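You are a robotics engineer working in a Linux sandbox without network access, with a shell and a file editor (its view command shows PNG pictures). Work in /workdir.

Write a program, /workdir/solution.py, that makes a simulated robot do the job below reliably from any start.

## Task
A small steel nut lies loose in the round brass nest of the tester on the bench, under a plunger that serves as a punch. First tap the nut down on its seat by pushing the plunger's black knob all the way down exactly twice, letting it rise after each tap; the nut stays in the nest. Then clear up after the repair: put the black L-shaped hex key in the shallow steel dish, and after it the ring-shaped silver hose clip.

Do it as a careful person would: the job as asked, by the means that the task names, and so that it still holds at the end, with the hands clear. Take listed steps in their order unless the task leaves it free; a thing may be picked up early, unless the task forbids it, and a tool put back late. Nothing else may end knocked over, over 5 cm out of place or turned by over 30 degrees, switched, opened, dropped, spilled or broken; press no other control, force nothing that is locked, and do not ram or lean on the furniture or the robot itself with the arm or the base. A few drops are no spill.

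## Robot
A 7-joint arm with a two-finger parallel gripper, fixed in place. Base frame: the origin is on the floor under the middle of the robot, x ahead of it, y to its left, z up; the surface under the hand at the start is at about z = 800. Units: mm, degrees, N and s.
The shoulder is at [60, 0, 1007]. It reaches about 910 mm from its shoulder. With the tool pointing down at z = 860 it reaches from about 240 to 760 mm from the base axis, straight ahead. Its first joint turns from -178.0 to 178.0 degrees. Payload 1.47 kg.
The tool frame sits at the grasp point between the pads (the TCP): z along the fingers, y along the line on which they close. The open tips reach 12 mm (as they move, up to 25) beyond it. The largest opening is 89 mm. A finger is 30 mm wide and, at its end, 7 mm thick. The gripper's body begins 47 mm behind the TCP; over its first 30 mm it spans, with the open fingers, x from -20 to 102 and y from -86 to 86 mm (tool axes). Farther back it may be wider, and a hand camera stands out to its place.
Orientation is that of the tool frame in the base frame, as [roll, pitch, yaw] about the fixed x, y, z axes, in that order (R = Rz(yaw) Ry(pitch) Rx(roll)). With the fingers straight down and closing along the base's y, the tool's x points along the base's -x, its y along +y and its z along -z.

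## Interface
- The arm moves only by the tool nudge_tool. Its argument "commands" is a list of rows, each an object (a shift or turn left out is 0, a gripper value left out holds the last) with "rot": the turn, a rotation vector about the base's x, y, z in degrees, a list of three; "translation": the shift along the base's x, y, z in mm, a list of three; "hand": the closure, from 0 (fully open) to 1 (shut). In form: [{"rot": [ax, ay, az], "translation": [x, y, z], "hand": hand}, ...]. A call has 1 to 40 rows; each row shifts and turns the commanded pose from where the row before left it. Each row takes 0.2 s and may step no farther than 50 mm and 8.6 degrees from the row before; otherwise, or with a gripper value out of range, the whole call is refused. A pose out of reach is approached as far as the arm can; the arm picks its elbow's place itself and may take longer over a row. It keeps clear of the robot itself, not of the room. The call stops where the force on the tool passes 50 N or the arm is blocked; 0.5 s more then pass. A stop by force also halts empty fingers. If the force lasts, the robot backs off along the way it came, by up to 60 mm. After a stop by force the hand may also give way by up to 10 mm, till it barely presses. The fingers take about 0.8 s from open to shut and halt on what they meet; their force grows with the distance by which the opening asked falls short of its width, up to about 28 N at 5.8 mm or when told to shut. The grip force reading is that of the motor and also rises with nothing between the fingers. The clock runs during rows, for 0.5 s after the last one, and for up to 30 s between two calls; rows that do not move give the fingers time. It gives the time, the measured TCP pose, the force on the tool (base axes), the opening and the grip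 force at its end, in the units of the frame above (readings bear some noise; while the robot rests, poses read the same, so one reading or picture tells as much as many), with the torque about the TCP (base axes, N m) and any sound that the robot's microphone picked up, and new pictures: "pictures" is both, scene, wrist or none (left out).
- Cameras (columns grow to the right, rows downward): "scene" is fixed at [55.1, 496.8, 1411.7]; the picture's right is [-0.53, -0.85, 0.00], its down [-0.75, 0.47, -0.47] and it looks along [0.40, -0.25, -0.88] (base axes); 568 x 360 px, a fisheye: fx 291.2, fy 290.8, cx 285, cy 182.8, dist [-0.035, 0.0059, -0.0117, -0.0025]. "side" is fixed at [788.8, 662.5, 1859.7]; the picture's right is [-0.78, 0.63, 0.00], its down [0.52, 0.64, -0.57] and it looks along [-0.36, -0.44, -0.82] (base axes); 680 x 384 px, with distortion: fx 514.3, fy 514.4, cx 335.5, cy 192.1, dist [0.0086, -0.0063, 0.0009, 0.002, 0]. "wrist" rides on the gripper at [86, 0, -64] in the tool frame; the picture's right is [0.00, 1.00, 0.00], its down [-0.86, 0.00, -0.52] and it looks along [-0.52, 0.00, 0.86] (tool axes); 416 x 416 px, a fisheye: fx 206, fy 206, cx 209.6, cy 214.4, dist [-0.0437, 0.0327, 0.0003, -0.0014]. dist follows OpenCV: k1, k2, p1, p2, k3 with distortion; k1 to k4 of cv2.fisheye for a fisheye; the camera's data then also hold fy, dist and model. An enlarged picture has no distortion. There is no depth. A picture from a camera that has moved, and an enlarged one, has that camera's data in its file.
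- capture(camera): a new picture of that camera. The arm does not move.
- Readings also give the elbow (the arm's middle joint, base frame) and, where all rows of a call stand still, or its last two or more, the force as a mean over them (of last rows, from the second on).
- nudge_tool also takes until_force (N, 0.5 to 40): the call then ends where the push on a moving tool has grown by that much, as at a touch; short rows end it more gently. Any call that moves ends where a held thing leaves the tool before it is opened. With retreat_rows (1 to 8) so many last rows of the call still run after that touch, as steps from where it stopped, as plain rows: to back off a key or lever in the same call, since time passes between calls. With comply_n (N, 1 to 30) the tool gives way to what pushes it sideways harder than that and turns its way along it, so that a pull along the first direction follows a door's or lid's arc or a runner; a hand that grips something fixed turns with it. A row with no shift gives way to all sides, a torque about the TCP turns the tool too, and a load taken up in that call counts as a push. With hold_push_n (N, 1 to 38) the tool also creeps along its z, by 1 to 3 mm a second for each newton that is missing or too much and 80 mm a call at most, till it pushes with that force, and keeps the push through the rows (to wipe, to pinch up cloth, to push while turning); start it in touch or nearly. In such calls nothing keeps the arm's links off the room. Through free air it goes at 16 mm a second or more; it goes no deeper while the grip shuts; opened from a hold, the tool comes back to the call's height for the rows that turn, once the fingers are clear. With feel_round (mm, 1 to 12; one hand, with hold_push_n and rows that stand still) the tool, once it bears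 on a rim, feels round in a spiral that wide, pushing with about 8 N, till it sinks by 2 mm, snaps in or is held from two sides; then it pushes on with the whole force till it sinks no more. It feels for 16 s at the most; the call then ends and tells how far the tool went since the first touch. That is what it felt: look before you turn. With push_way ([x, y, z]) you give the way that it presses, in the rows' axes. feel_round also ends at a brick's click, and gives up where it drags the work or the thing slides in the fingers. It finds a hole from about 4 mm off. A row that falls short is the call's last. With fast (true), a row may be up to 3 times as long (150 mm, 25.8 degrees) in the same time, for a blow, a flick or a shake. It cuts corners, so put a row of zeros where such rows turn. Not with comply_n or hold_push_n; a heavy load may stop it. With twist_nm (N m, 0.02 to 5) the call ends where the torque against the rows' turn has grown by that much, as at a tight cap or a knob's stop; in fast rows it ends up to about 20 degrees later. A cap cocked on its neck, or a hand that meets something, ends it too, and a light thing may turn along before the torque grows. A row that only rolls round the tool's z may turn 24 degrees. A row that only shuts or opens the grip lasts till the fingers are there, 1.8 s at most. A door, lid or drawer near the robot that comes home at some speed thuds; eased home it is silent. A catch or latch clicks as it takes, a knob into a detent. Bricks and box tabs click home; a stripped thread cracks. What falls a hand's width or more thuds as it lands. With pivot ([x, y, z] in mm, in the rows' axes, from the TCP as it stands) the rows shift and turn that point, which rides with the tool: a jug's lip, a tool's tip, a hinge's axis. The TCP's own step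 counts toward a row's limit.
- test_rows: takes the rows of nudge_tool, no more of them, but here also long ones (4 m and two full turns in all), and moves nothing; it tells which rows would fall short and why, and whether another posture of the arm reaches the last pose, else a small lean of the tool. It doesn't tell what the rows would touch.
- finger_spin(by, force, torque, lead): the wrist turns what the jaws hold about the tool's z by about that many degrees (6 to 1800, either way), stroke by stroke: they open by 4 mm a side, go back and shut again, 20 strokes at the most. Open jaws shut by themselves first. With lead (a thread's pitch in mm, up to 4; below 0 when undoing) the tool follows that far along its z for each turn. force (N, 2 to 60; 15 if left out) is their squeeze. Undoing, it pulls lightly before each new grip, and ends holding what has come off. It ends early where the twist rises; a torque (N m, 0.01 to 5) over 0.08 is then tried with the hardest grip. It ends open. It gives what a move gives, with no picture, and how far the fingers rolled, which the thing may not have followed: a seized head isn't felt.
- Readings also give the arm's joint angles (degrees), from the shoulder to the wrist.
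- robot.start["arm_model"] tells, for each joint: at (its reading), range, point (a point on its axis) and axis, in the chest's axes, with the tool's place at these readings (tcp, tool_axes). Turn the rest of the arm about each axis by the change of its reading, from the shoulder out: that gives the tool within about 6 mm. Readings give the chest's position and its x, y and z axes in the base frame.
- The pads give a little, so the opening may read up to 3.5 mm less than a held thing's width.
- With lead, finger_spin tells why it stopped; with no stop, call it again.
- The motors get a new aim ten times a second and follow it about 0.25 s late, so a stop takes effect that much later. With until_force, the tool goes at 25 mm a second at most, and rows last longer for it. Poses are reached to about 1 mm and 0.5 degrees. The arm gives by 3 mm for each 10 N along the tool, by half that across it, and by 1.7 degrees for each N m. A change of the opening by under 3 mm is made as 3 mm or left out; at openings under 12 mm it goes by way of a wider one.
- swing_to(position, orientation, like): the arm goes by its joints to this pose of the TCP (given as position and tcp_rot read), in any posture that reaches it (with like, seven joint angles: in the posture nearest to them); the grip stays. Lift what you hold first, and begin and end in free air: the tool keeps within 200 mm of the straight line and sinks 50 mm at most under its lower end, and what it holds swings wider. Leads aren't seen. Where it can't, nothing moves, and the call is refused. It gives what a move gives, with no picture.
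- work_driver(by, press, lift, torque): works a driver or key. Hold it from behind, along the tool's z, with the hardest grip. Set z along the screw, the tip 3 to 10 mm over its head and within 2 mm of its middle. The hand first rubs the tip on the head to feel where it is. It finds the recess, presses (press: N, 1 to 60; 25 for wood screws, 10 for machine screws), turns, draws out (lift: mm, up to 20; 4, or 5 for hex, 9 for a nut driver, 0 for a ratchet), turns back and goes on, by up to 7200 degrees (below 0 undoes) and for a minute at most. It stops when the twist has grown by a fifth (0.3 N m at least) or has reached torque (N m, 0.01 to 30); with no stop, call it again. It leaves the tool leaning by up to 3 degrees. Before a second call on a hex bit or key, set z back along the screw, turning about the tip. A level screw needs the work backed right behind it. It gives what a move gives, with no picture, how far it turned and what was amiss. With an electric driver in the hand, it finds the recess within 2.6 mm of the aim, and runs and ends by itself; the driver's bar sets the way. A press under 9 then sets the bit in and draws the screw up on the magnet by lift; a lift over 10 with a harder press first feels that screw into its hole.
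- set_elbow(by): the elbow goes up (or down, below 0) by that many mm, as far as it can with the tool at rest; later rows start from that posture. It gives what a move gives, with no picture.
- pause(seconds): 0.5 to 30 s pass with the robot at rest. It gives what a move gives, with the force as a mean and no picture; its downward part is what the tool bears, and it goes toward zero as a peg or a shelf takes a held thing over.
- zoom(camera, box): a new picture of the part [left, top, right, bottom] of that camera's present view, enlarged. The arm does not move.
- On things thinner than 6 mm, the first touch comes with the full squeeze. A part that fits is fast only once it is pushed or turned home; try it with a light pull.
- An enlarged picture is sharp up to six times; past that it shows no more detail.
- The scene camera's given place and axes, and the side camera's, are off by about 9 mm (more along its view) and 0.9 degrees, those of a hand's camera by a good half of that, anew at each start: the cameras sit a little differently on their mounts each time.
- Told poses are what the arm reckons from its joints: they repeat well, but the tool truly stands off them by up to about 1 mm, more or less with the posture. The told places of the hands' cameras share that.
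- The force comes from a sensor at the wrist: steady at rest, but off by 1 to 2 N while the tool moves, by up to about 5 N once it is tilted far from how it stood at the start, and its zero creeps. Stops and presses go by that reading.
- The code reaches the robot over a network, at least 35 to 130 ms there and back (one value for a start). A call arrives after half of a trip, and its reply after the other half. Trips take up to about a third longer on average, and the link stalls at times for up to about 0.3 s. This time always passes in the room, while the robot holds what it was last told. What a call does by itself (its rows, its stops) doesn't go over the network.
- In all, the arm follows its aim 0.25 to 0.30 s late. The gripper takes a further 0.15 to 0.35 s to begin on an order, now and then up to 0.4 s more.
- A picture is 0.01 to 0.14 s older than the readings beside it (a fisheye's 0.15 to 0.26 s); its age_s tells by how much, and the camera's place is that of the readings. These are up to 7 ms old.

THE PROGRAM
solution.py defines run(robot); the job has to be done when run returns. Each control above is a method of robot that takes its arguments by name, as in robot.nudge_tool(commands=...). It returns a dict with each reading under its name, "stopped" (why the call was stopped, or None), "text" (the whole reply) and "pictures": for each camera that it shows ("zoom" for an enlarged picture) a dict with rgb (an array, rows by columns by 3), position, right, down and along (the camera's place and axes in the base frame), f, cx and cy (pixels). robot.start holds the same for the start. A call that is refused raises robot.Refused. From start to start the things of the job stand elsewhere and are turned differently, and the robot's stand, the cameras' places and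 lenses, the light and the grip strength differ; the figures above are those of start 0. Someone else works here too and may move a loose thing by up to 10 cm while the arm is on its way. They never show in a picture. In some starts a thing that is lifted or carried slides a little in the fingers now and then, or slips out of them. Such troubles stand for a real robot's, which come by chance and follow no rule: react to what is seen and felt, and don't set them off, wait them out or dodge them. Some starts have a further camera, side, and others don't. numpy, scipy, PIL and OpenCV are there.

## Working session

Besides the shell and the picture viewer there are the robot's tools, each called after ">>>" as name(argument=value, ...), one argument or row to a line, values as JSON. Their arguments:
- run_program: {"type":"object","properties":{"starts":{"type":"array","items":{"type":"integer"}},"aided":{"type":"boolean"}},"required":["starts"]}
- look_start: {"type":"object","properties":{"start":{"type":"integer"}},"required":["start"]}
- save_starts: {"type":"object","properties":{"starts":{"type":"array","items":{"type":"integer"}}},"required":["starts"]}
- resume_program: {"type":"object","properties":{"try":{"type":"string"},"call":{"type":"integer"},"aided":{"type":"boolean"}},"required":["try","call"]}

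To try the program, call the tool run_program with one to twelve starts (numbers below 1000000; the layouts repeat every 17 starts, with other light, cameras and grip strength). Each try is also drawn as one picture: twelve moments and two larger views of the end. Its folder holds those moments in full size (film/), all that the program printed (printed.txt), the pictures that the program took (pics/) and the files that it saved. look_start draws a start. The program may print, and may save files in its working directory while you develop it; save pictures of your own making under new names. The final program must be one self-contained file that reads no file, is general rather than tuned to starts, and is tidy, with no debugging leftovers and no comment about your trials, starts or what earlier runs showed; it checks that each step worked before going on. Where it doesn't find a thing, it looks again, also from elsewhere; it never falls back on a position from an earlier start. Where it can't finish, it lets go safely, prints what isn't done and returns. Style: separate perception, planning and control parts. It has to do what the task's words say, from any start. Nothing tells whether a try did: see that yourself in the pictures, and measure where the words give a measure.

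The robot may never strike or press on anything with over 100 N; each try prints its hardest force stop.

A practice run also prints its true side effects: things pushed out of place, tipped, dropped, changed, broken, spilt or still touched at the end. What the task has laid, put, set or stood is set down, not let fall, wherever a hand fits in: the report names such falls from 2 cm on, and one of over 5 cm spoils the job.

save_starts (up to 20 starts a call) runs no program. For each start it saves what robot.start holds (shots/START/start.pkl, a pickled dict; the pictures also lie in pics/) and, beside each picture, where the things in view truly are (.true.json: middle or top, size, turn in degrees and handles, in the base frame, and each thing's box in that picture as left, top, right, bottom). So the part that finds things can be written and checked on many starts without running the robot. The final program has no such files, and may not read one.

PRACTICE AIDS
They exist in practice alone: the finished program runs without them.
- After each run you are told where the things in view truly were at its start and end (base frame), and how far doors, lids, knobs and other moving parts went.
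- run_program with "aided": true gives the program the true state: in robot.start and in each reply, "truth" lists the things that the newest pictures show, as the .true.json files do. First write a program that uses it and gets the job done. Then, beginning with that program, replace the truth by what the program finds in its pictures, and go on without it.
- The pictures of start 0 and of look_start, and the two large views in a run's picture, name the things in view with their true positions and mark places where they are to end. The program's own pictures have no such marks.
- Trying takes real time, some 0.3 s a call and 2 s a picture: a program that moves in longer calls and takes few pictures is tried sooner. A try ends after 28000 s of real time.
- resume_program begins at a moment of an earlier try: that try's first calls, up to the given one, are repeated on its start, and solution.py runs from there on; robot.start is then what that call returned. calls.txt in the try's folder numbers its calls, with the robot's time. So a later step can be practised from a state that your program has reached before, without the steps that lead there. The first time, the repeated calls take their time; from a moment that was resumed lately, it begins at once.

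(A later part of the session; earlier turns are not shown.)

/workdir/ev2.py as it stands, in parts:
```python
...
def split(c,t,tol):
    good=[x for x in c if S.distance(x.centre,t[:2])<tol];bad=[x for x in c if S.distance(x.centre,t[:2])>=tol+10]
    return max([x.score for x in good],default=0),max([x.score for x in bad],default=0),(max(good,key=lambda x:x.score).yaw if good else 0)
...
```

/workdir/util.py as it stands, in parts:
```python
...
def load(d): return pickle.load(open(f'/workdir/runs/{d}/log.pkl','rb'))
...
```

>>> run_program(
  starts=[1008,1009,1010,1011,1012,1013,1014,1015,1016,1017,1019,1023],
)

```text
start 1008: the program ran to its end; ended at 189 s after 101 calls; force stops 0; side effects: none; picture: runs/020_start1008/film.png
truly, at the start (base frame, mm): tester plunger middle [640.0, -240.0, 1006.0], slid to -0.0 (shut 0.0, open 62.0); hex key middle [305.0, -261.0, 802.0], turned 131.0 degrees; steel parts dish middle [269.0, 9.0, 821.0], turned 17.0 degrees; hose clip middle [427.0, -246.0, 806.0], turned -37.0 degrees
truly, at the end (base frame, mm): tester plunger middle [640.0, -240.0, 1006.0], slid to -0.0 (shut 0.0, open 62.0); hex key middle [267.0, 10.0, 816.0], turned 77.0 degrees; steel parts dish middle [269.0, 9.0, 821.0], turned 17.0 degrees; hose clip middle [264.0, 19.0, 823.0], turned 37.0 degrees; sponge middle [530.0, -100.0, 816.0]; moulded cap middle [495.0, -250.0, 811.0], turned -90.0 degrees
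truly, parts that move: tester plunger slides from 0 (shut) to 62 (open) mm: -0 at the start, -0 to 62 on the way, -0 at the end; tester reset button slides from 0 (shut) to 4 (open) mm: -0 at the start, -0 to -0 on the way, -0 at the end; tester power switch turns from 0 (shut) to 90 (open) degrees: 0 at the start, 0 to 0 on the way, 0 at the end; tester air valve turns from 0 (shut) to 90 (open) degrees: 0 at the start, 0 to 0 on the way, 0 at the end; kitchen scale tare button slides from 0 (shut) to 2 (open) mm: -0 at the start, -0 to -0 on the way, -0 at the end
Done: the nut is tapped twice, and the hex key and the hose clip lie in the dish.

start 1009: the program ran to its end; ended at 159 s after 93 calls; force stops 0; side effects: none; picture: runs/020_start1009/film.png
truly, at the start (base frame, mm): tester plunger middle [657.0, 318.0, 1006.0], slid to -0.0 (shut 0.0, open 62.0); hex key middle [433.0, 159.0, 802.0], turned -68.0 degrees; steel parts dish middle [261.0, 295.0, 821.0], turned -59.0 degrees; hose clip middle [429.0, 1.0, 806.0], turned -88.0 degrees
truly, at the end (base frame, mm): tester plunger middle [657.0, 318.0, 1006.0], slid to -0.0 (shut 0.0, open 62.0); hex key middle [262.0, 298.0, 816.0], turned -35.0 degrees; steel parts dish middle [261.0, 295.0, 821.0], turned -59.0 degrees; hose clip middle [266.0, 307.0, 820.0], turned -128.0 degrees; sponge middle [481.0, 340.0, 816.0]; moulded cap middle [562.0, 209.0, 811.0], turned -45.0 degrees
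truly, parts that move: tester plunger slides from 0 (shut) to 62 (open) mm: -0 at the start, -0 to 62 on the way, -0 at the end; tester reset button slides from 0 (shut) to 4 (open) mm: -0 at the start, -0 to -0 on the way, -0 at the end; tester power switch turns from 0 (shut) to 90 (open) degrees: 0 at the start, 0 to 0 on the way, 0 at the end; tester air valve turns from 0 (shut) to 90 (open) degrees: 0 at the start, 0 to 0 on the way, 0 at the end; kitchen scale tare button slides from 0 (shut) to 2 (open) mm: -0 at the start, -0 to -0 on the way, -0 at the end
Done: the nut is tapped twice, and the hex key and the hose clip lie in the dish.

start 1010: the program ran to its end; ended at 183 s after 90 calls; force stops 0; side effects: none; picture: runs/020_start1010/film.png
truly, at the start (base frame, mm): tester plunger middle [640.0, -290.0, 1006.0], slid to -0.0 (shut 0.0, open 62.0); hex key middle [437.0, -212.0, 802.0], turned -91.0 degrees; steel parts dish middle [300.0, 128.0, 821.0], turned -33.0 degrees; hose clip middle [225.0, -91.0, 806.0], turned -160.0 degrees
truly, at the end (base frame, mm): tester plunger middle [640.0, -290.0, 1006.0], slid to -0.0 (shut 0.0, open 62.0); hex key middle [305.0, 128.0, 816.0], turned -95.0 degrees; steel parts dish middle [300.0, 128.0, 821.0], turned -33.0 degrees; hose clip middle [321.0, 130.0, 820.0], turned -102.0 degrees
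truly, parts that move: tester plunger slides from 0 (shut) to 62 (open) mm: -0 at the start, -0 to 62 on the way, -0 at the end; tester reset button slides from 0 (shut) to 4 (open) mm: -0 at the start, -0 to -0 on the way, -0 at the end; tester power switch turns from 0 (shut) to 90 (open) degrees: 0 at the start, 0 to 0 on the way, 0 at the end; tester air valve turns from 0 (shut) to 90 (open) degrees: 0 at the start, 0 to 0 on the way, 0 at the end; kitchen scale tare button slides from 0 (shut) to 2 (open) mm: -0 at the start, -0 to -0 on the way, -0 at the end
Done: the nut is tapped twice, and the hex key and the hose clip lie in the dish.

start 1011: the program ran to its end; ended at 167 s after 94 calls; force stops 0; side effects: none; picture: runs/020_start1011/film.png
truly, at the start (base frame, mm): tester plunger middle [728.0, 318.0, 1006.0], slid to -0.0 (shut 0.0, open 62.0); hex key middle [571.0, 50.0, 802.0], turned -139.0 degrees; steel parts dish middle [196.0, 397.0, 821.0], turned -5.0 degrees; hose clip middle [488.0, 198.0, 806.0], turned 36.0 degrees
truly, at the end (base frame, mm): tester plunger middle [728.0, 318.0, 1006.0], slid to -0.0 (shut 0.0, open 62.0); hex key middle [192.0, 393.0, 816.0], turned -45.0 degrees; steel parts dish middle [196.0, 397.0, 821.0], turned -5.0 degrees; hose clip middle [215.0, 404.0, 820.0], turned 58.0 degrees
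truly, parts that move: tester plunger slides from 0 (shut) to 62 (open) mm: -0 at the start, -0 to 62 on the way, -0 at the end; tester reset button slides from 0 (shut) to 4 (open) mm: -0 at the start, -0 to -0 on the way, -0 at the end; tester power switch turns from 0 (shut) to 90 (open) degrees: 0 at the start, 0 to 0 on the way, 0 at the end; tester air valve turns from 0 (shut) to 90 (open) degrees: 0 at the start, 0 to 0 on the way, 0 at the end
Done: the nut is tapped twice, and the hex key and the hose clip lie in the dish.

start 1012: the program ran to its end; ended at 224 s after 117 calls; force stops 0; side effects: none; picture: runs/020_start1012/film.png
truly, at the start (base frame, mm): tester plunger middle [657.0, 318.0, 1006.0], slid to -0.0 (shut 0.0, open 62.0); hex key middle [489.0, 97.0, 802.0], turned 53.0 degrees; steel parts dish middle [172.0, 311.0, 821.0], turned -165.0 degrees; hose clip middle [372.0, 197.0, 806.0], turned -158.0 degrees
truly, at the end (base frame, mm): tester plunger middle [657.0, 318.0, 1006.0], slid to -0.0 (shut 0.0, open 62.0); hex key middle [184.0, 288.0, 816.0], turned 33.0 degrees; steel parts dish middle [172.0, 311.0, 821.0], turned -165.0 degrees; hose clip middle [155.0, 340.0, 820.0], turned -157.0 degrees; sponge middle [481.0, 340.0, 816.0]
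truly, parts that move: tester plunger slides from 0 (shut) to 62 (open) mm: -0 at the start, -0 to 62 on the way, -0 at the end; tester reset button slides from 0 (shut) to 4 (open) mm: -0 at the start, -0 to -0 on the way, -0 at the end; tester power switch turns from 0 (shut) to 90 (open) degrees: 0 at the start, 0 to 0 on the way, 0 at the end; tester air valve turns from 0 (shut) to 90 (open) degrees: 0 at the start, 0 to 0 on the way, 0 at the end; kitchen scale tare button slides from 0 (shut) to 2 (open) mm: -0 at the start, -0 to -0 on the way, -0 at the end
Done: the nut is tapped twice, and the hex key and the hose clip lie in the dish.

start 1013: the program ran to its end; ended at 194 s after 103 calls; force stops 0; side effects: none; picture: runs/020_start1013/film.png
truly, at the start (base frame, mm): tester plunger middle [657.0, 318.0, 1006.0], slid to -0.0 (shut 0.0, open 62.0); hex key middle [482.0, 127.0, 802.0], turned -7.0 degrees; steel parts dish middle [100.0, 372.0, 821.0], turned -115.0 degrees; hose clip middle [366.0, 74.0, 806.0], turned 35.0 degrees
truly, at the end (base frame, mm): tester plunger middle [657.0, 318.0, 1006.0], slid to -0.0 (shut 0.0, open 62.0); hex key middle [102.0, 369.0, 816.0], turned -49.0 degrees; steel parts dish middle [100.0, 372.0, 821.0], turned -115.0 degrees; hose clip middle [118.0, 386.0, 820.0], turned 110.0 degrees
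truly, parts that move: tester plunger slides from 0 (shut) to 62 (open) mm: -0 at the start, -0 to 62 on the way, -0 at the end; tester reset button slides from 0 (shut) to 4 (open) mm: -0 at the start, -0 to -0 on the way, -0 at the end; tester power switch turns from 0 (shut) to 90 (open) degrees: 0 at the start, 0 to 0 on the way, 0 at the end; tester air valve turns from 0 (shut) to 90 (open) degrees: 0 at the start, 0 to 0 on the way, 0 at the end
Done: the nut is tapped twice, and the hex key and the hose clip lie in the dish.

start 1014: the program ran to its end; ended at 165 s after 92 calls; force stops 0; side effects: none; picture: runs/020_start1014/film.png
truly, at the start (base frame, mm): tester plunger middle [640.0, -190.0, 1006.0], slid to -0.0 (shut 0.0, open 62.0); hex key middle [365.0, -224.0, 802.0], turned 10.0 degrees; steel parts dish middle [276.0, 95.0, 821.0], turned -66.0 degrees; hose clip middle [284.0, -312.0, 806.0], turned -101.0 degrees
truly, at the end (base frame, mm): tester plunger middle [640.0, -190.0, 1006.0], slid to -0.0 (shut 0.0, open 62.0); hex key middle [279.0, 96.0, 816.0], turned 83.0 degrees; steel parts dish middle [276.0, 95.0, 821.0], turned -66.0 degrees; hose clip middle [263.0, 97.0, 820.0], turned 63.0 degrees; sponge middle [530.0, -50.0, 816.0]
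truly, parts that move: tester plunger slides from 0 (shut) to 62 (open) mm: -0 at the start, -0 to 62 on the way, -0 at the end; tester reset button slides from 0 (shut) to 4 (open) mm: -0 at the start, -0 to -0 on the way, -0 at the end; tester power switch turns from 0 (shut) to 90 (open) degrees: 0 at the start, 0 to 0 on the way, 0 at the end; tester air valve turns from 0 (shut) to 90 (open) degrees: 0 at the start, 0 to 0 on the way, 0 at the end; kitchen scale tare button slides from 0 (shut) to 2 (open) mm: -0 at the start, -0 to -0 on the way, -0 at the end
Done: the nut is tapped twice, and the hex key and the hose clip lie in the dish.

start 1015: the program ran to its end; ended at 208 s after 104 calls; force stops 0; side effects: none; picture: runs/020_start1015/film.png
truly, at the start (base frame, mm): tester plunger middle [657.0, 318.0, 1006.0], slid to -0.0 (shut 0.0, open 62.0); hex key middle [454.0, 106.0, 802.0], turned -100.0 degrees; steel parts dish middle [167.0, 397.0, 821.0], turned 139.0 degrees; hose clip middle [442.0, 238.0, 806.0], turned 4.0 degrees
truly, at the end (base frame, mm): tester plunger middle [657.0, 318.0, 1006.0], slid to -0.0 (shut 0.0, open 62.0); hex key middle [169.0, 396.0, 816.0], turned -2.0 degrees; steel parts dish middle [167.0, 397.0, 821.0], turned 139.0 degrees; hose clip middle [156.0, 417.0, 820.0], turned 6.0 degrees; sponge middle [481.0, 340.0, 816.0]
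truly, parts that move: tester plunger slides from 0 (shut) to 62 (open) mm: -0 at the start, -0 to 62 on the way, -0 at the end; tester reset button slides from 0 (shut) to 4 (open) mm: -0 at the start, -0 to -0 on the way, -0 at the end; tester power switch turns from 0 (shut) to 90 (open) degrees: 0 at the start, 0 to 0 on the way, 0 at the end; tester air valve turns from 0 (shut) to 90 (open) degrees: 0 at the start, 0 to 0 on the way, 0 at the end
Done: the nut is tapped twice, and the hex key and the hose clip lie in the dish.

start 1016: the program ran to its end; ended at 166 s after 91 calls; force stops 0; side effects: none; picture: runs/020_start1016/film.png
truly, at the start (base frame, mm): tester plunger middle [658.0, 318.0, 1006.0], slid to -0.0 (shut 0.0, open 62.0); hex key middle [334.0, 100.0, 802.0], turned -82.0 degrees; steel parts dish middle [139.0, 330.0, 821.0], turned 43.0 degrees; hose clip middle [535.0, 103.0, 806.0], turned -135.0 degrees
truly, at the end (base frame, mm): tester plunger middle [658.0, 318.0, 1006.0], slid to -0.0 (shut 0.0, open 62.0); hex key middle [139.0, 335.0, 816.0], turned -14.0 degrees; steel parts dish middle [139.0, 330.0, 821.0], turned 43.0 degrees; hose clip middle [142.0, 345.0, 820.0], turned -123.0 degrees; sponge middle [481.0, 339.0, 816.0]
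truly, parts that move: tester plunger slides from 0 (shut) to 62 (open) mm: -0 at the start, -0 to 62 on the way, -0 at the end; tester reset button slides from 0 (shut) to 4 (open) mm: -0 at the start, -0 to -0 on the way, -0 at the end; tester power switch turns from 0 (shut) to 90 (open) degrees: 0 at the start, 0 to 0 on the way, 0 at the end; tester air valve turns from 0 (shut) to 90 (open) degrees: 0 at the start, 0 to 0 on the way, 0 at the end; kitchen scale tare button slides from 0 (shut) to 2 (open) mm: -0 at the start, -0 to -0 on the way, -0 at the end
Done: the nut is tapped twice, and the hex key and the hose clip lie in the dish.

start 1017: the program ran to its end; ended at 162 s after 94 calls; force stops 0; side effects: none; picture: runs/020_start1017/film.png
truly, at the start (base frame, mm): tester plunger middle [693.0, 354.0, 1006.0], slid to -0.0 (shut 0.0, open 62.0); hex key middle [481.0, 36.0, 802.0], turned 37.0 degrees; steel parts dish middle [237.0, 303.0, 821.0], turned 81.0 degrees; hose clip middle [353.0, 194.0, 806.0], turned -24.0 degrees
truly, at the end (base frame, mm): tester plunger middle [693.0, 354.0, 1006.0], slid to -0.0 (shut 0.0, open 62.0); hex key middle [236.0, 301.0, 816.0], turned 165.0 degrees; steel parts dish middle [237.0, 303.0, 821.0], turned 81.0 degrees; hose clip middle [237.0, 276.0, 820.0], turned -7.0 degrees; sponge middle [516.0, 375.0, 816.0]
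truly, parts that move: tester plunger slides from 0 (shut) to 62 (open) mm: -0 at the start, -0 to 62 on the way, -0 at the end; tester reset button slides from 0 (shut) to 4 (open) mm: -0 at the start, -0 to -0 on the way, -0 at the end; tester power switch turns from 0 (shut) to 90 (open) degrees: 0 at the start, 0 to 0 on the way, 0 at the end; tester air valve turns from 0 (shut) to 90 (open) degrees: 0 at the start, 0 to 0 on the way, 0 at the end; kitchen scale tare button slides from 0 (shut) to 2 (open) mm: -0 at the start, -0 to -0 on the way, -0 at the end
Done: the nut is tapped twice, and the hex key and the hose clip lie in the dish.

start 1019: the program ran to its end; ended at 206 s after 109 calls; force stops 0; side effects: none; picture: runs/020_start1019/film.png
truly, at the start (base frame, mm): tester plunger middle [657.0, 318.0, 1006.0], slid to -0.0 (shut 0.0, open 62.0); hex key middle [518.0, 73.0, 802.0], turned 9.0 degrees; steel parts dish middle [237.0, 232.0, 821.0], turned 20.0 degrees; hose clip middle [405.0, 53.0, 806.0], turned 14.0 degrees
truly, at the end (base frame, mm): tester plunger middle [657.0, 318.0, 1006.0], slid to -0.0 (shut 0.0, open 62.0); hex key middle [236.0, 227.0, 816.0], turned -17.0 degrees; steel parts dish middle [237.0, 232.0, 821.0], turned 20.0 degrees; hose clip middle [232.0, 203.0, 820.0], turned 24.0 degrees; sponge middle [481.0, 340.0, 816.0]; moulded cap middle [562.0, 209.0, 811.0], turned -45.0 degrees
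truly, parts that move: tester plunger slides from 0 (shut) to 62 (open) mm: -0 at the start, -0 to 62 on the way, -0 at the end; tester reset button slides from 0 (shut) to 4 (open) mm: -0 at the start, -0 to -0 on the way, -0 at the end; tester power switch turns from 0 (shut) to 90 (open) degrees: 0 at the start, 0 to 0 on the way, 0 at the end; tester air valve turns from 0 (shut) to 90 (open) degrees: 0 at the start, 0 to 0 on the way, 0 at the end
Done: the nut is tapped twice, and the hex key and the hose clip lie in the dish.

start 1023: the program ran to its end; ended at 197 s after 119 calls; force stops 0; side effects: none; picture: runs/020_start1023/film.png
truly, at the start (base frame, mm): tester plunger middle [690.0, -240.0, 1006.0], slid to -0.0 (shut 0.0, open 62.0); hex key middle [399.0, -330.0, 802.0], turned -51.0 degrees; steel parts dish middle [403.0, 76.0, 821.0], turned 15.0 degrees; hose clip middle [387.0, -85.0, 806.0], turned 149.0 degrees
truly, at the end (base frame, mm): tester plunger middle [690.0, -240.0, 1006.0], slid to -0.0 (shut 0.0, open 62.0); hex key middle [402.0, 74.0, 816.0], turned -64.0 degrees; steel parts dish middle [403.0, 76.0, 821.0], turned 15.0 degrees; hose clip middle [424.0, 103.0, 820.0], turned 141.0 degrees; sponge middle [580.0, -100.0, 816.0]
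truly, parts that move: tester plunger slides from 0 (shut) to 62 (open) mm: -0 at the start, -0 to 62 on the way, -0 at the end; tester reset button slides from 0 (shut) to 4 (open) mm: -0 at the start, -0 to -0 on the way, -0 at the end; tester power switch turns from 0 (shut) to 90 (open) degrees: 0 at the start, 0 to 0 on the way, 0 at the end; tester air valve turns from 0 (shut) to 90 (open) degrees: 0 at the start, 0 to 0 on the way, 0 at the end
Done: the nut is tapped twice, and the hex key and the hose clip lie in the dish.
```

```bash
cd /workdir && python3 sm.py '020*' | sed 's/cal\[[^]]*\],//; s/pT hT pT hT//'
```

```text
020_start1008 0.45]  K85 v0 notthere#17 pickFAIL K77 v0 pick5.9 V0 K79 C70 v-5 pick41.0 V4 C83 K69#25
020_start1009 0.25]  K85 v0 pick6.0 V-1 K83 C85 v-5 pick41.6 V4 C65#22 K74
020_start1010 0.25]  K88 v0 pick6.4 V0 K79 C97 v-5 pick41.6 V-1 C73 K72
020_start1011 0.72]  K87 v0 pick6.0 V0 K71 C75 v-5 pick40.0 V-1 C70 K80
020_start1012 0.24]  K89 v0 pick5.9 SLIP@65z28 K90 v0 pick6.3 SLIP@79z55 K95 v0 pick5.9 SLIP@92z55 K89 C82 v-4 pick41.6 V-1 C68#25 K84
020_start1013 0.27]  K88 v0 pick6.0 SLIP@64z18 K89 v0 pick6.0 V0 K74 C72 v-5 pick40.8 V0 C77 K72
020_start1014 0.42]  K91 v0 pick6.5 V0 K84 C91 v-5 pick42.1 V-1 C75 K79
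020_start1015 0.36]  K92 v0 pick6.1 V0 K92 C79 v-4 pickFAIL C97 C83 v-4 pick41.2 V0 C64#24 K89
020_start1016 0.35]  K92 v0 pick5.9 V0 K89 C92 v-4 pick40.0 V5 C66#22 K83
020_start1017 0.30]  K90 v0 pick6.5 V0 K82 C76 v-4 pick42.0 V-1 C74 K84
020_start1019 0.30]  K92 v0 pick6.5 SLIP@66z28 K92 v0 pick6.0 off12 V-1 K95 C97 C69#23 v-5 pick40.0 V-1 C73 K95
020_start1023 0.36]  K91 v0 pick6.1 SLIP@65z4 K90 v0 pick6.1 SLIP@78z22 K91 v0 pick6.1 V0 K85 C78 v-5 pick41.3 V0 C76 K83
```

```bash
cd /workdir && ls shots | tr '\n' ' '
```

```text
0 1 10 11 12 13 14 15 16 2 3 4 5 6 7 8 9 
```

>>> save_starts(
  starts=[2006,2023,2040,2057,2074,2091,2108,2125,2142,2159,2176,2193,2210,2227,2244,2261,2278,2295,2312,2329],
)

```text
shots/2006: start.pkl, pics/000_scene.true.json, pics/000_wrist.true.json, pics/000_side.true.json
shots/2023: start.pkl, pics/000_scene.true.json, pics/000_wrist.true.json, pics/000_side.true.json
shots/2040: start.pkl, pics/000_scene.true.json, pics/000_wrist.true.json, pics/000_side.true.json
shots/2057: start.pkl, pics/000_scene.true.json, pics/000_wrist.true.json, pics/000_side.true.json
shots/2074: start.pkl, pics/000_scene.true.json, pics/000_wrist.true.json, pics/000_side.true.json
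shots/2091: start.pkl, pics/000_scene.true.json, pics/000_wrist.true.json, pics/000_side.true.json
shots/2108: start.pkl, pics/000_scene.true.json, pics/000_wrist.true.json, pics/000_side.true.json
shots/2125: start.pkl, pics/000_scene.true.json, pics/000_wrist.true.json, pics/000_side.true.json
shots/2142: start.pkl, pics/000_scene.true.json, pics/000_wrist.true.json, pics/000_side.true.json
shots/2159: start.pkl, pics/000_scene.true.json, pics/000_wrist.true.json, pics/000_side.true.json
shots/2176: start.pkl, pics/000_scene.true.json, pics/000_wrist.true.json, pics/000_side.true.json
shots/2193: start.pkl, pics/000_scene.true.json, pics/000_wrist.true.json, pics/000_side.true.json
shots/2210: start.pkl, pics/000_scene.true.json, pics/000_wrist.true.json, pics/000_side.true.json
shots/2227: start.pkl, pics/000_scene.true.json, pics/000_wrist.true.json, pics/000_side.true.json
shots/2244: start.pkl, pics/000_scene.true.json, pics/000_wrist.true.json, pics/000_side.true.json
shots/2261: start.pkl, pics/000_scene.true.json, pics/000_wrist.true.json, pics/000_side.true.json
shots/2278: start.pkl, pics/000_scene.true.json, pics/000_wrist.true.json, pics/000_side.true.json
shots/2295: start.pkl, pics/000_scene.true.json, pics/000_wrist.true.json, pics/000_side.true.json
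shots/2312: start.pkl, pics/000_scene.true.json, pics/000_wrist.true.json, pics/000_side.true.json
shots/2329: start.pkl, pics/000_scene.true.json, pics/000_wrist.true.json, pics/000_side.true.json
```

>>> save_starts(
  starts=[3000,3001,3002,3003,3004,3005,3006,3007,3008,3009,3010,3011,3012,3013,3014,3015,3016,3017,3018,3019],
)

```text
shots/3000: start.pkl, pics/000_scene.true.json, pics/000_wrist.true.json, pics/000_side.true.json
shots/3001: start.pkl, pics/000_scene.true.json, pics/000_wrist.true.json, pics/000_side.true.json
shots/3002: start.pkl, pics/000_scene.true.json, pics/000_wrist.true.json, pics/000_side.true.json
shots/3003: start.pkl, pics/000_scene.true.json, pics/000_wrist.true.json, pics/000_side.true.json
shots/3004: start.pkl, pics/000_scene.true.json, pics/000_wrist.true.json, pics/000_side.true.json
shots/3005: start.pkl, pics/000_scene.true.json, pics/000_wrist.true.json, pics/000_side.true.json
shots/3006: start.pkl, pics/000_scene.true.json, pics/000_wrist.true.json, pics/000_side.true.json
shots/3007: start.pkl, pics/000_scene.true.json, pics/000_wrist.true.json, pics/000_side.true.json
shots/3008: start.pkl, pics/000_scene.true.json, pics/000_wrist.true.json, pics/000_side.true.json
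shots/3009: start.pkl, pics/000_scene.true.json, pics/000_wrist.true.json, pics/000_side.true.json
shots/3010: start.pkl, pics/000_scene.true.json, pics/000_wrist.true.json, pics/000_side.true.json
shots/3011: start.pkl, pics/000_scene.true.json, pics/000_wrist.true.json, pics/000_side.true.json
shots/3012: start.pkl, pics/000_scene.true.json, pics/000_wrist.true.json, pics/000_side.true.json
shots/3013: start.pkl, pics/000_scene.true.json, pics/000_wrist.true.json, pics/000_side.true.json
shots/3014: start.pkl, pics/000_scene.true.json, pics/000_wrist.true.json, pics/000_side.true.json
shots/3015: start.pkl, pics/000_scene.true.json, pics/000_wrist.true.json, pics/000_side.true.json
shots/3016: start.pkl, pics/000_scene.true.json, pics/000_wrist.true.json, pics/000_side.true.json
shots/3017: start.pkl, pics/000_scene.true.json, pics/000_wrist.true.json, pics/000_side.true.json
shots/3018: start.pkl, pics/000_scene.true.json, pics/000_wrist.true.json, pics/000_side.true.json
shots/3019: start.pkl, pics/000_scene.true.json, pics/000_wrist.true.json, pics/000_side.true.json
```

>>> save_starts(
  starts=[3020,3021,3022,3023,3024,3025,3026,3027,3028,3029,3030,3031,3032,3033,3034,3035,3036,3037,3038,3039],
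)

```text
shots/3020: start.pkl, pics/000_scene.true.json, pics/000_wrist.true.json, pics/000_side.true.json
shots/3021: start.pkl, pics/000_scene.true.json, pics/000_wrist.true.json, pics/000_side.true.json
shots/3022: start.pkl, pics/000_scene.true.json, pics/000_wrist.true.json, pics/000_side.true.json
shots/3023: start.pkl, pics/000_scene.true.json, pics/000_wrist.true.json, pics/000_side.true.json
shots/3024: start.pkl, pics/000_scene.true.json, pics/000_wrist.true.json, pics/000_side.true.json
shots/3025: start.pkl, pics/000_scene.true.json, pics/000_wrist.true.json, pics/000_side.true.json
shots/3026: start.pkl, pics/000_scene.true.json, pics/000_wrist.true.json, pics/000_side.true.json
shots/3027: start.pkl, pics/000_scene.true.json, pics/000_wrist.true.json, pics/000_side.true.json
shots/3028: start.pkl, pics/000_scene.true.json, pics/000_wrist.true.json, pics/000_side.true.json
shots/3029: start.pkl, pics/000_scene.true.json, pics/000_wrist.true.json, pics/000_side.true.json
shots/3030: start.pkl, pics/000_scene.true.json, pics/000_wrist.true.json, pics/000_side.true.json
shots/3031: start.pkl, pics/000_scene.true.json, pics/000_wrist.true.json, pics/000_side.true.json
shots/3032: start.pkl, pics/000_scene.true.json, pics/000_wrist.true.json, pics/000_side.true.json
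shots/3033: start.pkl, pics/000_scene.true.json, pics/000_wrist.true.json, pics/000_side.true.json
shots/3034: start.pkl, pics/000_scene.true.json, pics/000_wrist.true.json, pics/000_side.true.json
shots/3035: start.pkl, pics/000_scene.true.json, pics/000_wrist.true.json, pics/000_side.true.json
shots/3036: start.pkl, pics/000_scene.true.json, pics/000_wrist.true.json, pics/000_side.true.json
shots/3037: start.pkl, pics/000_scene.true.json, pics/000_wrist.true.json, pics/000_side.true.json
shots/3038: start.pkl, pics/000_scene.true.json, pics/000_wrist.true.json, pics/000_side.true.json
shots/3039: start.pkl, pics/000_scene.true.json, pics/000_wrist.true.json, pics/000_side.true.json
```

>>> save_starts(
  starts=[3040,3041,3042,3043,3044,3045,3046,3047,3048,3049,3050,3051,3052,3053,3054,3055,3056,3057,3058,3059],
)

```text
shots/3040: start.pkl, pics/000_scene.true.json, pics/000_wrist.true.json, pics/000_side.true.json
shots/3041: start.pkl, pics/000_scene.true.json, pics/000_wrist.true.json, pics/000_side.true.json
shots/3042: start.pkl, pics/000_scene.true.json, pics/000_wrist.true.json, pics/000_side.true.json
shots/3043: start.pkl, pics/000_scene.true.json, pics/000_wrist.true.json, pics/000_side.true.json
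shots/3044: start.pkl, pics/000_scene.true.json, pics/000_wrist.true.json, pics/000_side.true.json
shots/3045: start.pkl, pics/000_scene.true.json, pics/000_wrist.true.json, pics/000_side.true.json
shots/3046: start.pkl, pics/000_scene.true.json, pics/000_wrist.true.json, pics/000_side.true.json
shots/3047: start.pkl, pics/000_scene.true.json, pics/000_wrist.true.json, pics/000_side.true.json
shots/3048: start.pkl, pics/000_scene.true.json, pics/000_wrist.true.json, pics/000_side.true.json
shots/3049: start.pkl, pics/000_scene.true.json, pics/000_wrist.true.json, pics/000_side.true.json
shots/3050: start.pkl, pics/000_scene.true.json, pics/000_wrist.true.json, pics/000_side.true.json
shots/3051: start.pkl, pics/000_scene.true.json, pics/000_wrist.true.json, pics/000_side.true.json
shots/3052: start.pkl, pics/000_scene.true.json, pics/000_wrist.true.json, pics/000_side.true.json
shots/3053: start.pkl, pics/000_scene.true.json, pics/000_wrist.true.json, pics/000_side.true.json
shots/3054: start.pkl, pics/000_scene.true.json, pics/000_wrist.true.json, pics/000_side.true.json
shots/3055: start.pkl, pics/000_scene.true.json, pics/000_wrist.true.json, pics/000_side.true.json
shots/3056: start.pkl, pics/000_scene.true.json, pics/000_wrist.true.json, pics/000_side.true.json
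shots/3057: start.pkl, pics/000_scene.true.json, pics/000_wrist.true.json, pics/000_side.true.json
shots/3058: start.pkl, pics/000_scene.true.json, pics/000_wrist.true.json, pics/000_side.true.json
shots/3059: start.pkl, pics/000_scene.true.json, pics/000_wrist.true.json, pics/000_side.true.json
```

>>> save_starts(
  starts=[3060,3061,3062,3063,3064,3065,3066,3067,3068,3069,3070,3071,3072,3073,3074,3075,3076,3077,3078,3079],
)

```text
shots/3060: start.pkl, pics/000_scene.true.json, pics/000_wrist.true.json, pics/000_side.true.json
shots/3061: start.pkl, pics/000_scene.true.json, pics/000_wrist.true.json, pics/000_side.true.json
shots/3062: start.pkl, pics/000_scene.true.json, pics/000_wrist.true.json, pics/000_side.true.json
shots/3063: start.pkl, pics/000_scene.true.json, pics/000_wrist.true.json, pics/000_side.true.json
shots/3064: start.pkl, pics/000_scene.true.json, pics/000_wrist.true.json, pics/000_side.true.json
shots/3065: start.pkl, pics/000_scene.true.json, pics/000_wrist.true.json, pics/000_side.true.json
shots/3066: start.pkl, pics/000_scene.true.json, pics/000_wrist.true.json, pics/000_side.true.json
shots/3067: start.pkl, pics/000_scene.true.json, pics/000_wrist.true.json, pics/000_side.true.json
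shots/3068: start.pkl, pics/000_scene.true.json, pics/000_wrist.true.json, pics/000_side.true.json
shots/3069: start.pkl, pics/000_scene.true.json, pics/000_wrist.true.json, pics/000_side.true.json
shots/3070: start.pkl, pics/000_scene.true.json, pics/000_wrist.true.json, pics/000_side.true.json
shots/3071: start.pkl, pics/000_scene.true.json, pics/000_wrist.true.json, pics/000_side.true.json
shots/3072: start.pkl, pics/000_scene.true.json, pics/000_wrist.true.json, pics/000_side.true.json
shots/3073: start.pkl, pics/000_scene.true.json, pics/000_wrist.true.json, pics/000_side.true.json
shots/3074: start.pkl, pics/000_scene.true.json, pics/000_wrist.true.json, pics/000_side.true.json
shots/3075: start.pkl, pics/000_scene.true.json, pics/000_wrist.true.json, pics/000_side.true.json
shots/3076: start.pkl, pics/000_scene.true.json, pics/000_wrist.true.json, pics/000_side.true.json
shots/3077: start.pkl, pics/000_scene.true.json, pics/000_wrist.true.json, pics/000_side.true.json
shots/3078: start.pkl, pics/000_scene.true.json, pics/000_wrist.true.json, pics/000_side.true.json
shots/3079: start.pkl, pics/000_scene.true.json, pics/000_wrist.true.json, pics/000_side.true.json
```

```bash
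cd /workdir && cat > camstat.py <<'E'
import pickle,glob,numpy as np,cv2
R={}
for f in glob.glob('shots/*/start.pkl'):
    n=int(f.split('/')[1]);p=pickle.load(open(f,'rb'))['pictures']['wrist'];im=p['rgb'].astype(np.float32)
    c=im[70:350,70:350];g=c.mean(-1);hi=g>np.percentile(g,60);w=np.median(c[hi],0)
    d=g-cv2.GaussianBlur(g,(0,0),1.);flat=(np.abs(cv2.Laplacian(cv2.GaussianBlur(g,(0,0),3),cv2.CV_32F))<.05)&(g>50)&(g<240)
    sl=lambda s:np.percentile(np.hypot(*np.gradient(cv2.GaussianBlur(g,(0,0),s))),99)
    R[n]=[np.percentile(g,85),w[0]/w[2],2*w[1]/(w[0]+w[2]),d[flat].std(),sl(.5)/sl(2),np.percentile(g,2),p['f'],(g>250).mean()]
K=np.array(list(R));A=np.array(list(R.values()))
for i,nm in enumerate('bright r/b g noise sharp black f sat'.split()):
    o=np.argsort(A[:,i]);print(nm,'med %.2f'%np.median(A[:,i]),[(int(K[j]),round(float(A[j,i]),2)) for j in [*o[:4],*o[-4:]]])
E
python3 camstat.py
```

```text
bright med 183.00 [(2091, 152.0), (3013, 154.0), (3043, 155.33), (3077, 156.33), (3055, 215.33), (3021, 219.33), (3060, 224.33), (3076, 240.67)]
r/b med 0.99 [(3074, 0.88), (3051, 0.88), (3002, 0.88), (3025, 0.89), (3044, 1.1), (0, 1.11), (2278, 1.15), (3003, 1.17)]
g med 1.00 [(2040, 0.97), (3014, 0.98), (3043, 0.98), (2057, 0.98), (3010, 1.02), (3052, 1.02), (13, 1.03), (3017, 1.03)]
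noise med 1.93 [(16, 1.06), (2125, 1.1), (2040, 1.1), (3045, 1.11), (3056, 3.24), (3066, 3.3), (3037, 3.31), (3071, 3.98)]
sharp med 1.98 [(3079, 1.65), (2244, 1.66), (3000, 1.68), (3032, 1.68), (3048, 2.41), (3075, 2.43), (3071, 2.5), (3035, 2.51)]
black med 14.67 [(3067, 4.67), (3048, 6.67), (4, 6.67), (3049, 7.0), (3018, 23.33), (3051, 25.0), (3060, 25.0), (3076, 26.33)]
f med 206.00 [(3068, 206.0), (3, 206.0), (3019, 206.0), (3030, 206.0), (1, 206.0), (3042, 206.0), (3067, 206.0), (3016, 206.0)]
sat med 0.00 [(3068, 0.0), (2023, 0.0), (2057, 0.0), (3069, 0.0), (3078, 0.05), (3021, 0.06), (3055, 0.06), (3076, 0.09)]
```

>>> run_program(
  starts=[3076,3060,3021,2091,3003,3051,3071,3037,3066,3079,2244,3035],
)

```text
start 3076: the program ran to its end; ended at 258 s after 135 calls; force stops 0; side effects: none; picture: runs/026_start3076/film.png
truly, at the start (base frame, mm): tester plunger middle [657.0, 318.0, 1006.0], slid to -0.0 (shut 0.0, open 62.0); hex key middle [518.0, 73.0, 802.0], turned 9.0 degrees; steel parts dish middle [237.0, 232.0, 821.0], turned 20.0 degrees; hose clip middle [405.0, 53.0, 806.0], turned 14.0 degrees
truly, at the end (base frame, mm): tester plunger middle [657.0, 318.0, 1006.0], slid to -0.0 (shut 0.0, open 62.0); hex key middle [240.0, 234.0, 816.0], turned -38.0 degrees; steel parts dish middle [237.0, 232.0, 821.0], turned 20.0 degrees; hose clip middle [251.0, 252.0, 820.0], turned 143.0 degrees; sponge middle [481.0, 340.0, 816.0]
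truly, parts that move: tester plunger slides from 0 (shut) to 62 (open) mm: -0 at the start, -0 to 62 on the way, -0 at the end; tester reset button slides from 0 (shut) to 4 (open) mm: -0 at the start, -0 to -0 on the way, -0 at the end; tester power switch turns from 0 (shut) to 90 (open) degrees: 0 at the start, 0 to 0 on the way, 0 at the end; tester air valve turns from 0 (shut) to 90 (open) degrees: 0 at the start, 0 to 0 on the way, 0 at the end; kitchen scale tare button slides from 0 (shut) to 2 (open) mm: -0 at the start, -0 to -0 on the way, -0 at the end
Done: the nut is tapped twice, and the hex key and the hose clip lie in the dish.

start 3060: the program ran to its end; ended at 226 s after 122 calls; force stops 0; side effects: none; picture: runs/026_start3060/film.png
truly, at the start (base frame, mm): tester plunger middle [728.0, 318.0, 1006.0], slid to -0.0 (shut 0.0, open 62.0); hex key middle [420.0, 279.0, 802.0], turned 175.0 degrees; steel parts dish middle [235.0, 340.0, 821.0], turned -148.0 degrees; hose clip middle [459.0, 158.0, 806.0], turned -100.0 degrees
truly, at the end (base frame, mm): tester plunger middle [728.0, 318.0, 1006.0], slid to -0.0 (shut 0.0, open 62.0); hex key middle [233.0, 341.0, 816.0], turned 172.0 degrees; steel parts dish middle [235.0, 340.0, 821.0], turned -148.0 degrees; hose clip middle [241.0, 326.0, 820.0], turned 170.0 degrees; sponge middle [551.0, 340.0, 816.0]
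truly, parts that move: tester plunger slides from 0 (shut) to 62 (open) mm: -0 at the start, -0 to 62 on the way, -0 at the end; tester reset button slides from 0 (shut) to 4 (open) mm: -0 at the start, -0 to -0 on the way, -0 at the end; tester power switch turns from 0 (shut) to 90 (open) degrees: 0 at the start, 0 to 0 on the way, 0 at the end; tester air valve turns from 0 (shut) to 90 (open) degrees: 0 at the start, 0 to 0 on the way, 0 at the end
Done: the nut is tapped twice, and the hex key and the hose clip lie in the dish.

start 3021: the program ran to its end; ended at 205 s after 105 calls; force stops 0; side effects: none; picture: runs/026_start3021/film.png
truly, at the start (base frame, mm): tester plunger middle [657.0, 318.0, 1006.0], slid to -0.0 (shut 0.0, open 62.0); hex key middle [454.0, 106.0, 802.0], turned -100.0 degrees; steel parts dish middle [167.0, 397.0, 821.0], turned 139.0 degrees; hose clip middle [442.0, 238.0, 806.0], turned 4.0 degrees
truly, at the end (base frame, mm): tester plunger middle [657.0, 318.0, 1006.0], slid to -0.0 (shut 0.0, open 62.0); hex key middle [168.0, 397.0, 816.0], turned -1.0 degrees; steel parts dish middle [167.0, 397.0, 821.0], turned 139.0 degrees; hose clip middle [165.0, 422.0, 820.0], turned -173.0 degrees; sponge middle [481.0, 340.0, 816.0]
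truly, parts that move: tester plunger slides from 0 (shut) to 62 (open) mm: -0 at the start, -0 to 62 on the way, -0 at the end; tester reset button slides from 0 (shut) to 4 (open) mm: -0 at the start, -0 to -0 on the way, -0 at the end; tester power switch turns from 0 (shut) to 90 (open) degrees: 0 at the start, 0 to 0 on the way, 0 at the end; tester air valve turns from 0 (shut) to 90 (open) degrees: 0 at the start, 0 to 0 on the way, 0 at the end; kitchen scale tare button slides from 0 (shut) to 2 (open) mm: -0 at the start, -0 to -0 on the way, -0 at the end
Done: the nut is tapped twice, and the hex key and the hose clip lie in the dish.

start 2091: the program ran to its end; ended at 167 s after 93 calls; force stops 0; side effects: none; picture: runs/026_start2091/film.png
truly, at the start (base frame, mm): tester plunger middle [728.0, 318.0, 1006.0], slid to -0.0 (shut 0.0, open 62.0); hex key middle [420.0, 279.0, 802.0], turned 175.0 degrees; steel parts dish middle [235.0, 340.0, 821.0], turned -148.0 degrees; hose clip middle [459.0, 158.0, 806.0], turned -100.0 degrees
truly, at the end (base frame, mm): tester plunger middle [728.0, 318.0, 1006.0], slid to -0.0 (shut 0.0, open 62.0); hex key middle [236.0, 340.0, 816.0], turned -177.0 degrees; steel parts dish middle [235.0, 340.0, 821.0], turned -148.0 degrees; hose clip middle [244.0, 328.0, 822.0], turned -169.0 degrees; sponge middle [551.0, 340.0, 816.0]
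truly, parts that move: tester plunger slides from 0 (shut) to 62 (open) mm: -0 at the start, -0 to 62 on the way, -0 at the end; tester reset button slides from 0 (shut) to 4 (open) mm: -0 at the start, -0 to -0 on the way, -0 at the end; tester power switch turns from 0 (shut) to 90 (open) degrees: 0 at the start, 0 to 0 on the way, 0 at the end; tester air valve turns from 0 (shut) to 90 (open) degrees: 0 at the start, 0 to 0 on the way, 0 at the end; kitchen scale tare button slides from 0 (shut) to 2 (open) mm: -0 at the start, -0 to -0 on the way, -0 at the end
Done: the nut is tapped twice, and the hex key and the hose clip lie in the dish.

start 3003: the program ran to its end; ended at 167 s after 92 calls; force stops 0; side effects: none; picture: runs/026_start3003/film.png
truly, at the start (base frame, mm): tester plunger middle [640.0, -190.0, 1006.0], slid to -0.0 (shut 0.0, open 62.0); hex key middle [365.0, -224.0, 802.0], turned 10.0 degrees; steel parts dish middle [276.0, 95.0, 821.0], turned -66.0 degrees; hose clip middle [284.0, -312.0, 806.0], turned -101.0 degrees
truly, at the end (base frame, mm): tester plunger middle [640.0, -190.0, 1006.0], slid to -0.0 (shut 0.0, open 62.0); hex key middle [276.0, 98.0, 816.0], turned 83.0 degrees; steel parts dish middle [276.0, 95.0, 821.0], turned -66.0 degrees; hose clip middle [260.0, 98.0, 820.0], turned 69.0 degrees; sponge middle [530.0, -50.0, 816.0]
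truly, parts that move: tester plunger slides from 0 (shut) to 62 (open) mm: -0 at the start, -0 to 62 on the way, -0 at the end; tester reset button slides from 0 (shut) to 4 (open) mm: -0 at the start, -0 to -0 on the way, -0 at the end; tester power switch turns from 0 (shut) to 90 (open) degrees: 0 at the start, 0 to 0 on the way, 0 at the end; tester air valve turns from 0 (shut) to 90 (open) degrees: 0 at the start, 0 to 0 on the way, 0 at the end; kitchen scale tare button slides from 0 (shut) to 2 (open) mm: -0 at the start, -0 to -0 on the way, -0 at the end
Done: the nut is tapped twice, and the hex key and the hose clip lie in the dish.

start 3051: the program ran to its end; ended at 164 s after 92 calls; force stops 0; side effects: none; picture: runs/026_start3051/film.png
truly, at the start (base frame, mm): tester plunger middle [728.0, 318.0, 1006.0], slid to -0.0 (shut 0.0, open 62.0); hex key middle [571.0, 50.0, 802.0], turned -139.0 degrees; steel parts dish middle [196.0, 397.0, 821.0], turned -5.0 degrees; hose clip middle [488.0, 198.0, 806.0], turned 36.0 degrees
truly, at the end (base frame, mm): tester plunger middle [728.0, 318.0, 1006.0], slid to -0.0 (shut 0.0, open 62.0); hex key middle [199.0, 397.0, 816.0], turned -20.0 degrees; steel parts dish middle [196.0, 397.0, 821.0], turned -5.0 degrees; hose clip middle [205.0, 421.0, 820.0], turned 162.0 degrees
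truly, parts that move: tester plunger slides from 0 (shut) to 62 (open) mm: -0 at the start, -0 to 62 on the way, -0 at the end; tester reset button slides from 0 (shut) to 4 (open) mm: -0 at the start, -0 to -0 on the way, -0 at the end; tester power switch turns from 0 (shut) to 90 (open) degrees: 0 at the start, 0 to 0 on the way, 0 at the end; tester air valve turns from 0 (shut) to 90 (open) degrees: 0 at the start, 0 to 0 on the way, 0 at the end
Done: the nut is tapped twice, and the hex key and the hose clip lie in the dish.

start 3071: the program ran to its end; ended at 168 s after 92 calls; force stops 0; side effects: none; picture: runs/026_start3071/film.png
truly, at the start (base frame, mm): tester plunger middle [640.0, -190.0, 1006.0], slid to -0.0 (shut 0.0, open 62.0); hex key middle [365.0, -224.0, 802.0], turned 10.0 degrees; steel parts dish middle [276.0, 95.0, 821.0], turned -66.0 degrees; hose clip middle [284.0, -312.0, 806.0], turned -101.0 degrees
truly, at the end (base frame, mm): tester plunger middle [640.0, -190.0, 1006.0], slid to -0.0 (shut 0.0, open 62.0); hex key middle [278.0, 98.0, 816.0], turned 83.0 degrees; steel parts dish middle [276.0, 95.0, 821.0], turned -66.0 degrees; hose clip middle [262.0, 97.0, 820.0], turned 63.0 degrees; sponge middle [530.0, -50.0, 816.0]
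truly, parts that move: tester plunger slides from 0 (shut) to 62 (open) mm: -0 at the start, -0 to 62 on the way, -0 at the end; tester reset button slides from 0 (shut) to 4 (open) mm: -0 at the start, -0 to -0 on the way, -0 at the end; tester power switch turns from 0 (shut) to 90 (open) degrees: 0 at the start, 0 to 0 on the way, 0 at the end; tester air valve turns from 0 (shut) to 90 (open) degrees: 0 at the start, 0 to 0 on the way, 0 at the end; kitchen scale tare button slides from 0 (shut) to 2 (open) mm: -0 at the start, -0 to -0 on the way, -0 at the end
Done: the nut is tapped twice, and the hex key and the hose clip lie in the dish.

start 3037: the program ran to its end; ended at 163 s after 92 calls; force stops 0; side effects: none; picture: runs/026_start3037/film.png
truly, at the start (base frame, mm): tester plunger middle [640.0, -190.0, 1006.0], slid to -0.0 (shut 0.0, open 62.0); hex key middle [365.0, -224.0, 802.0], turned 10.0 degrees; steel parts dish middle [276.0, 95.0, 821.0], turned -66.0 degrees; hose clip middle [284.0, -312.0, 806.0], turned -101.0 degrees
truly, at the end (base frame, mm): tester plunger middle [640.0, -190.0, 1006.0], slid to -0.0 (shut 0.0, open 62.0); hex key middle [277.0, 98.0, 816.0], turned 83.0 degrees; steel parts dish middle [276.0, 95.0, 821.0], turned -66.0 degrees; hose clip middle [262.0, 98.0, 820.0], turned 70.0 degrees; sponge middle [530.0, -50.0, 816.0]
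truly, parts that move: tester plunger slides from 0 (shut) to 62 (open) mm: -0 at the start, -0 to 62 on the way, -0 at the end; tester reset button slides from 0 (shut) to 4 (open) mm: -0 at the start, -0 to -0 on the way, -0 at the end; tester power switch turns from 0 (shut) to 90 (open) degrees: 0 at the start, 0 to 0 on the way, 0 at the end; tester air valve turns from 0 (shut) to 90 (open) degrees: 0 at the start, 0 to 0 on the way, 0 at the end; kitchen scale tare button slides from 0 (shut) to 2 (open) mm: -0 at the start, -0 to -0 on the way, -0 at the end
Done: the nut is tapped twice, and the hex key and the hose clip lie in the dish.

start 3066: the program ran to its end; ended at 157 s after 92 calls; force stops 0; side effects: none; picture: runs/026_start3066/film.png
truly, at the start (base frame, mm): tester plunger middle [657.0, 318.0, 1006.0], slid to -0.0 (shut 0.0, open 62.0); hex key middle [433.0, 159.0, 802.0], turned -68.0 degrees; steel parts dish middle [261.0, 295.0, 821.0], turned -59.0 degrees; hose clip middle [429.0, 1.0, 806.0], turned -88.0 degrees
truly, at the end (base frame, mm): tester plunger middle [657.0, 318.0, 1006.0], slid to -0.0 (shut 0.0, open 62.0); hex key middle [262.0, 299.0, 816.0], turned -35.0 degrees; steel parts dish middle [261.0, 295.0, 821.0], turned -59.0 degrees; hose clip middle [268.0, 310.0, 820.0], turned 83.0 degrees; sponge middle [481.0, 340.0, 816.0]; moulded cap middle [562.0, 209.0, 811.0], turned -45.0 degrees
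truly, parts that move: tester plunger slides from 0 (shut) to 62 (open) mm: -0 at the start, -0 to 62 on the way, -0 at the end; tester reset button slides from 0 (shut) to 4 (open) mm: -0 at the start, -0 to -0 on the way, -0 at the end; tester power switch turns from 0 (shut) to 90 (open) degrees: 0 at the start, 0 to 0 on the way, 0 at the end; tester air valve turns from 0 (shut) to 90 (open) degrees: 0 at the start, 0 to 0 on the way, 0 at the end; kitchen scale tare button slides from 0 (shut) to 2 (open) mm: -0 at the start, -0 to -0 on the way, -0 at the end
Done: the nut is tapped twice, and the hex key and the hose clip lie in the dish.

start 3079: the program ran to its end; ended at 162 s after 92 calls; force stops 0; side effects: none; picture: runs/026_start3079/film.png
truly, at the start (base frame, mm): tester plunger middle [622.0, 354.0, 1006.0], slid to -0.0 (shut 0.0, open 62.0); hex key middle [368.0, 93.0, 802.0], turned 157.0 degrees; steel parts dish middle [207.0, 332.0, 821.0], turned 169.0 degrees; hose clip middle [429.0, -29.0, 806.0], turned 71.0 degrees
truly, at the end (base frame, mm): tester plunger middle [622.0, 354.0, 1006.0], slid to -0.0 (shut 0.0, open 62.0); hex key middle [206.0, 333.0, 816.0], turned 110.0 degrees; steel parts dish middle [207.0, 332.0, 821.0], turned 169.0 degrees; hose clip middle [189.0, 318.0, 820.0], turned -131.0 degrees; sponge middle [445.0, 375.0, 816.0]; moulded cap middle [527.0, 244.0, 811.0], turned -45.0 degrees
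truly, parts that move: tester plunger slides from 0 (shut) to 62 (open) mm: -0 at the start, -0 to 62 on the way, -0 at the end; tester reset button slides from 0 (shut) to 4 (open) mm: -0 at the start, -0 to -0 on the way, -0 at the end; tester power switch turns from 0 (shut) to 90 (open) degrees: 0 at the start, 0 to 0 on the way, 0 at the end; tester air valve turns from 0 (shut) to 90 (open) degrees: 0 at the start, 0 to 0 on the way, 0 at the end
Done: the nut is tapped twice, and the hex key and the hose clip lie in the dish.

start 2244: the program ran to its end; ended at 184 s after 105 calls; force stops 0; side effects: none; picture: runs/026_start2244/film.png
truly, at the start (base frame, mm): tester plunger middle [728.0, 318.0, 1006.0], slid to -0.0 (shut 0.0, open 62.0); hex key middle [420.0, 279.0, 802.0], turned 175.0 degrees; steel parts dish middle [235.0, 340.0, 821.0], turned -148.0 degrees; hose clip middle [459.0, 158.0, 806.0], turned -100.0 degrees
truly, at the end (base frame, mm): tester plunger middle [728.0, 318.0, 1006.0], slid to -0.0 (shut 0.0, open 62.0); hex key middle [232.0, 342.0, 816.0], turned 107.0 degrees; steel parts dish middle [235.0, 340.0, 821.0], turned -148.0 degrees; hose clip middle [214.0, 332.0, 820.0], turned -76.0 degrees; sponge middle [551.0, 340.0, 816.0]
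truly, parts that move: tester plunger slides from 0 (shut) to 62 (open) mm: -0 at the start, -0 to 62 on the way, -0 at the end; tester reset button slides from 0 (shut) to 4 (open) mm: -0 at the start, -0 to -0 on the way, -0 at the end; tester power switch turns from 0 (shut) to 90 (open) degrees: 0 at the start, 0 to 0 on the way, 0 at the end; tester air valve turns from 0 (shut) to 90 (open) degrees: 0 at the start, 0 to 0 on the way, 0 at the end; kitchen scale tare button slides from 0 (shut) to 2 (open) mm: -0 at the start, -0 to -0 on the way, -0 at the end
Done: the nut is tapped twice, and the hex key and the hose clip lie in the dish.

start 3035: the program ran to its end; ended at 164 s after 92 calls; force stops 0; side effects: none; picture: runs/026_start3035/film.png
truly, at the start (base frame, mm): tester plunger middle [657.0, 318.0, 1006.0], slid to -0.0 (shut 0.0, open 62.0); hex key middle [489.0, 97.0, 802.0], turned 53.0 degrees; steel parts dish middle [172.0, 311.0, 821.0], turned -165.0 degrees; hose clip middle [372.0, 197.0, 806.0], turned -158.0 degrees
truly, at the end (base frame, mm): tester plunger middle [657.0, 318.0, 1006.0], slid to -0.0 (shut 0.0, open 62.0); hex key middle [171.0, 311.0, 816.0], turned 129.0 degrees; steel parts dish middle [172.0, 311.0, 821.0], turned -165.0 degrees; hose clip middle [155.0, 297.0, 820.0], turned -69.0 degrees; sponge middle [481.0, 340.0, 816.0]
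truly, parts that move: tester plunger slides from 0 (shut) to 62 (open) mm: -0 at the start, -0 to 62 on the way, -0 at the end; tester reset button slides from 0 (shut) to 4 (open) mm: -0 at the start, -0 to -0 on the way, -0 at the end; tester power switch turns from 0 (shut) to 90 (open) degrees: 0 at the start, 0 to 0 on the way, 0 at the end; tester air valve turns from 0 (shut) to 90 (open) degrees: 0 at the start, 0 to 0 on the way, 0 at the end; kitchen scale tare button slides from 0 (shut) to 2 (open) mm: -0 at the start, -0 to -0 on the way, -0 at the end
Done: the nut is tapped twice, and the hex key and the hose clip lie in the dish.
```

```bash
cd /workdir && python3 sm.py '021*' | sed 's/cal\[[^]]*\],//; s/pT hT pT hT//'
```

```text
(no output)
```

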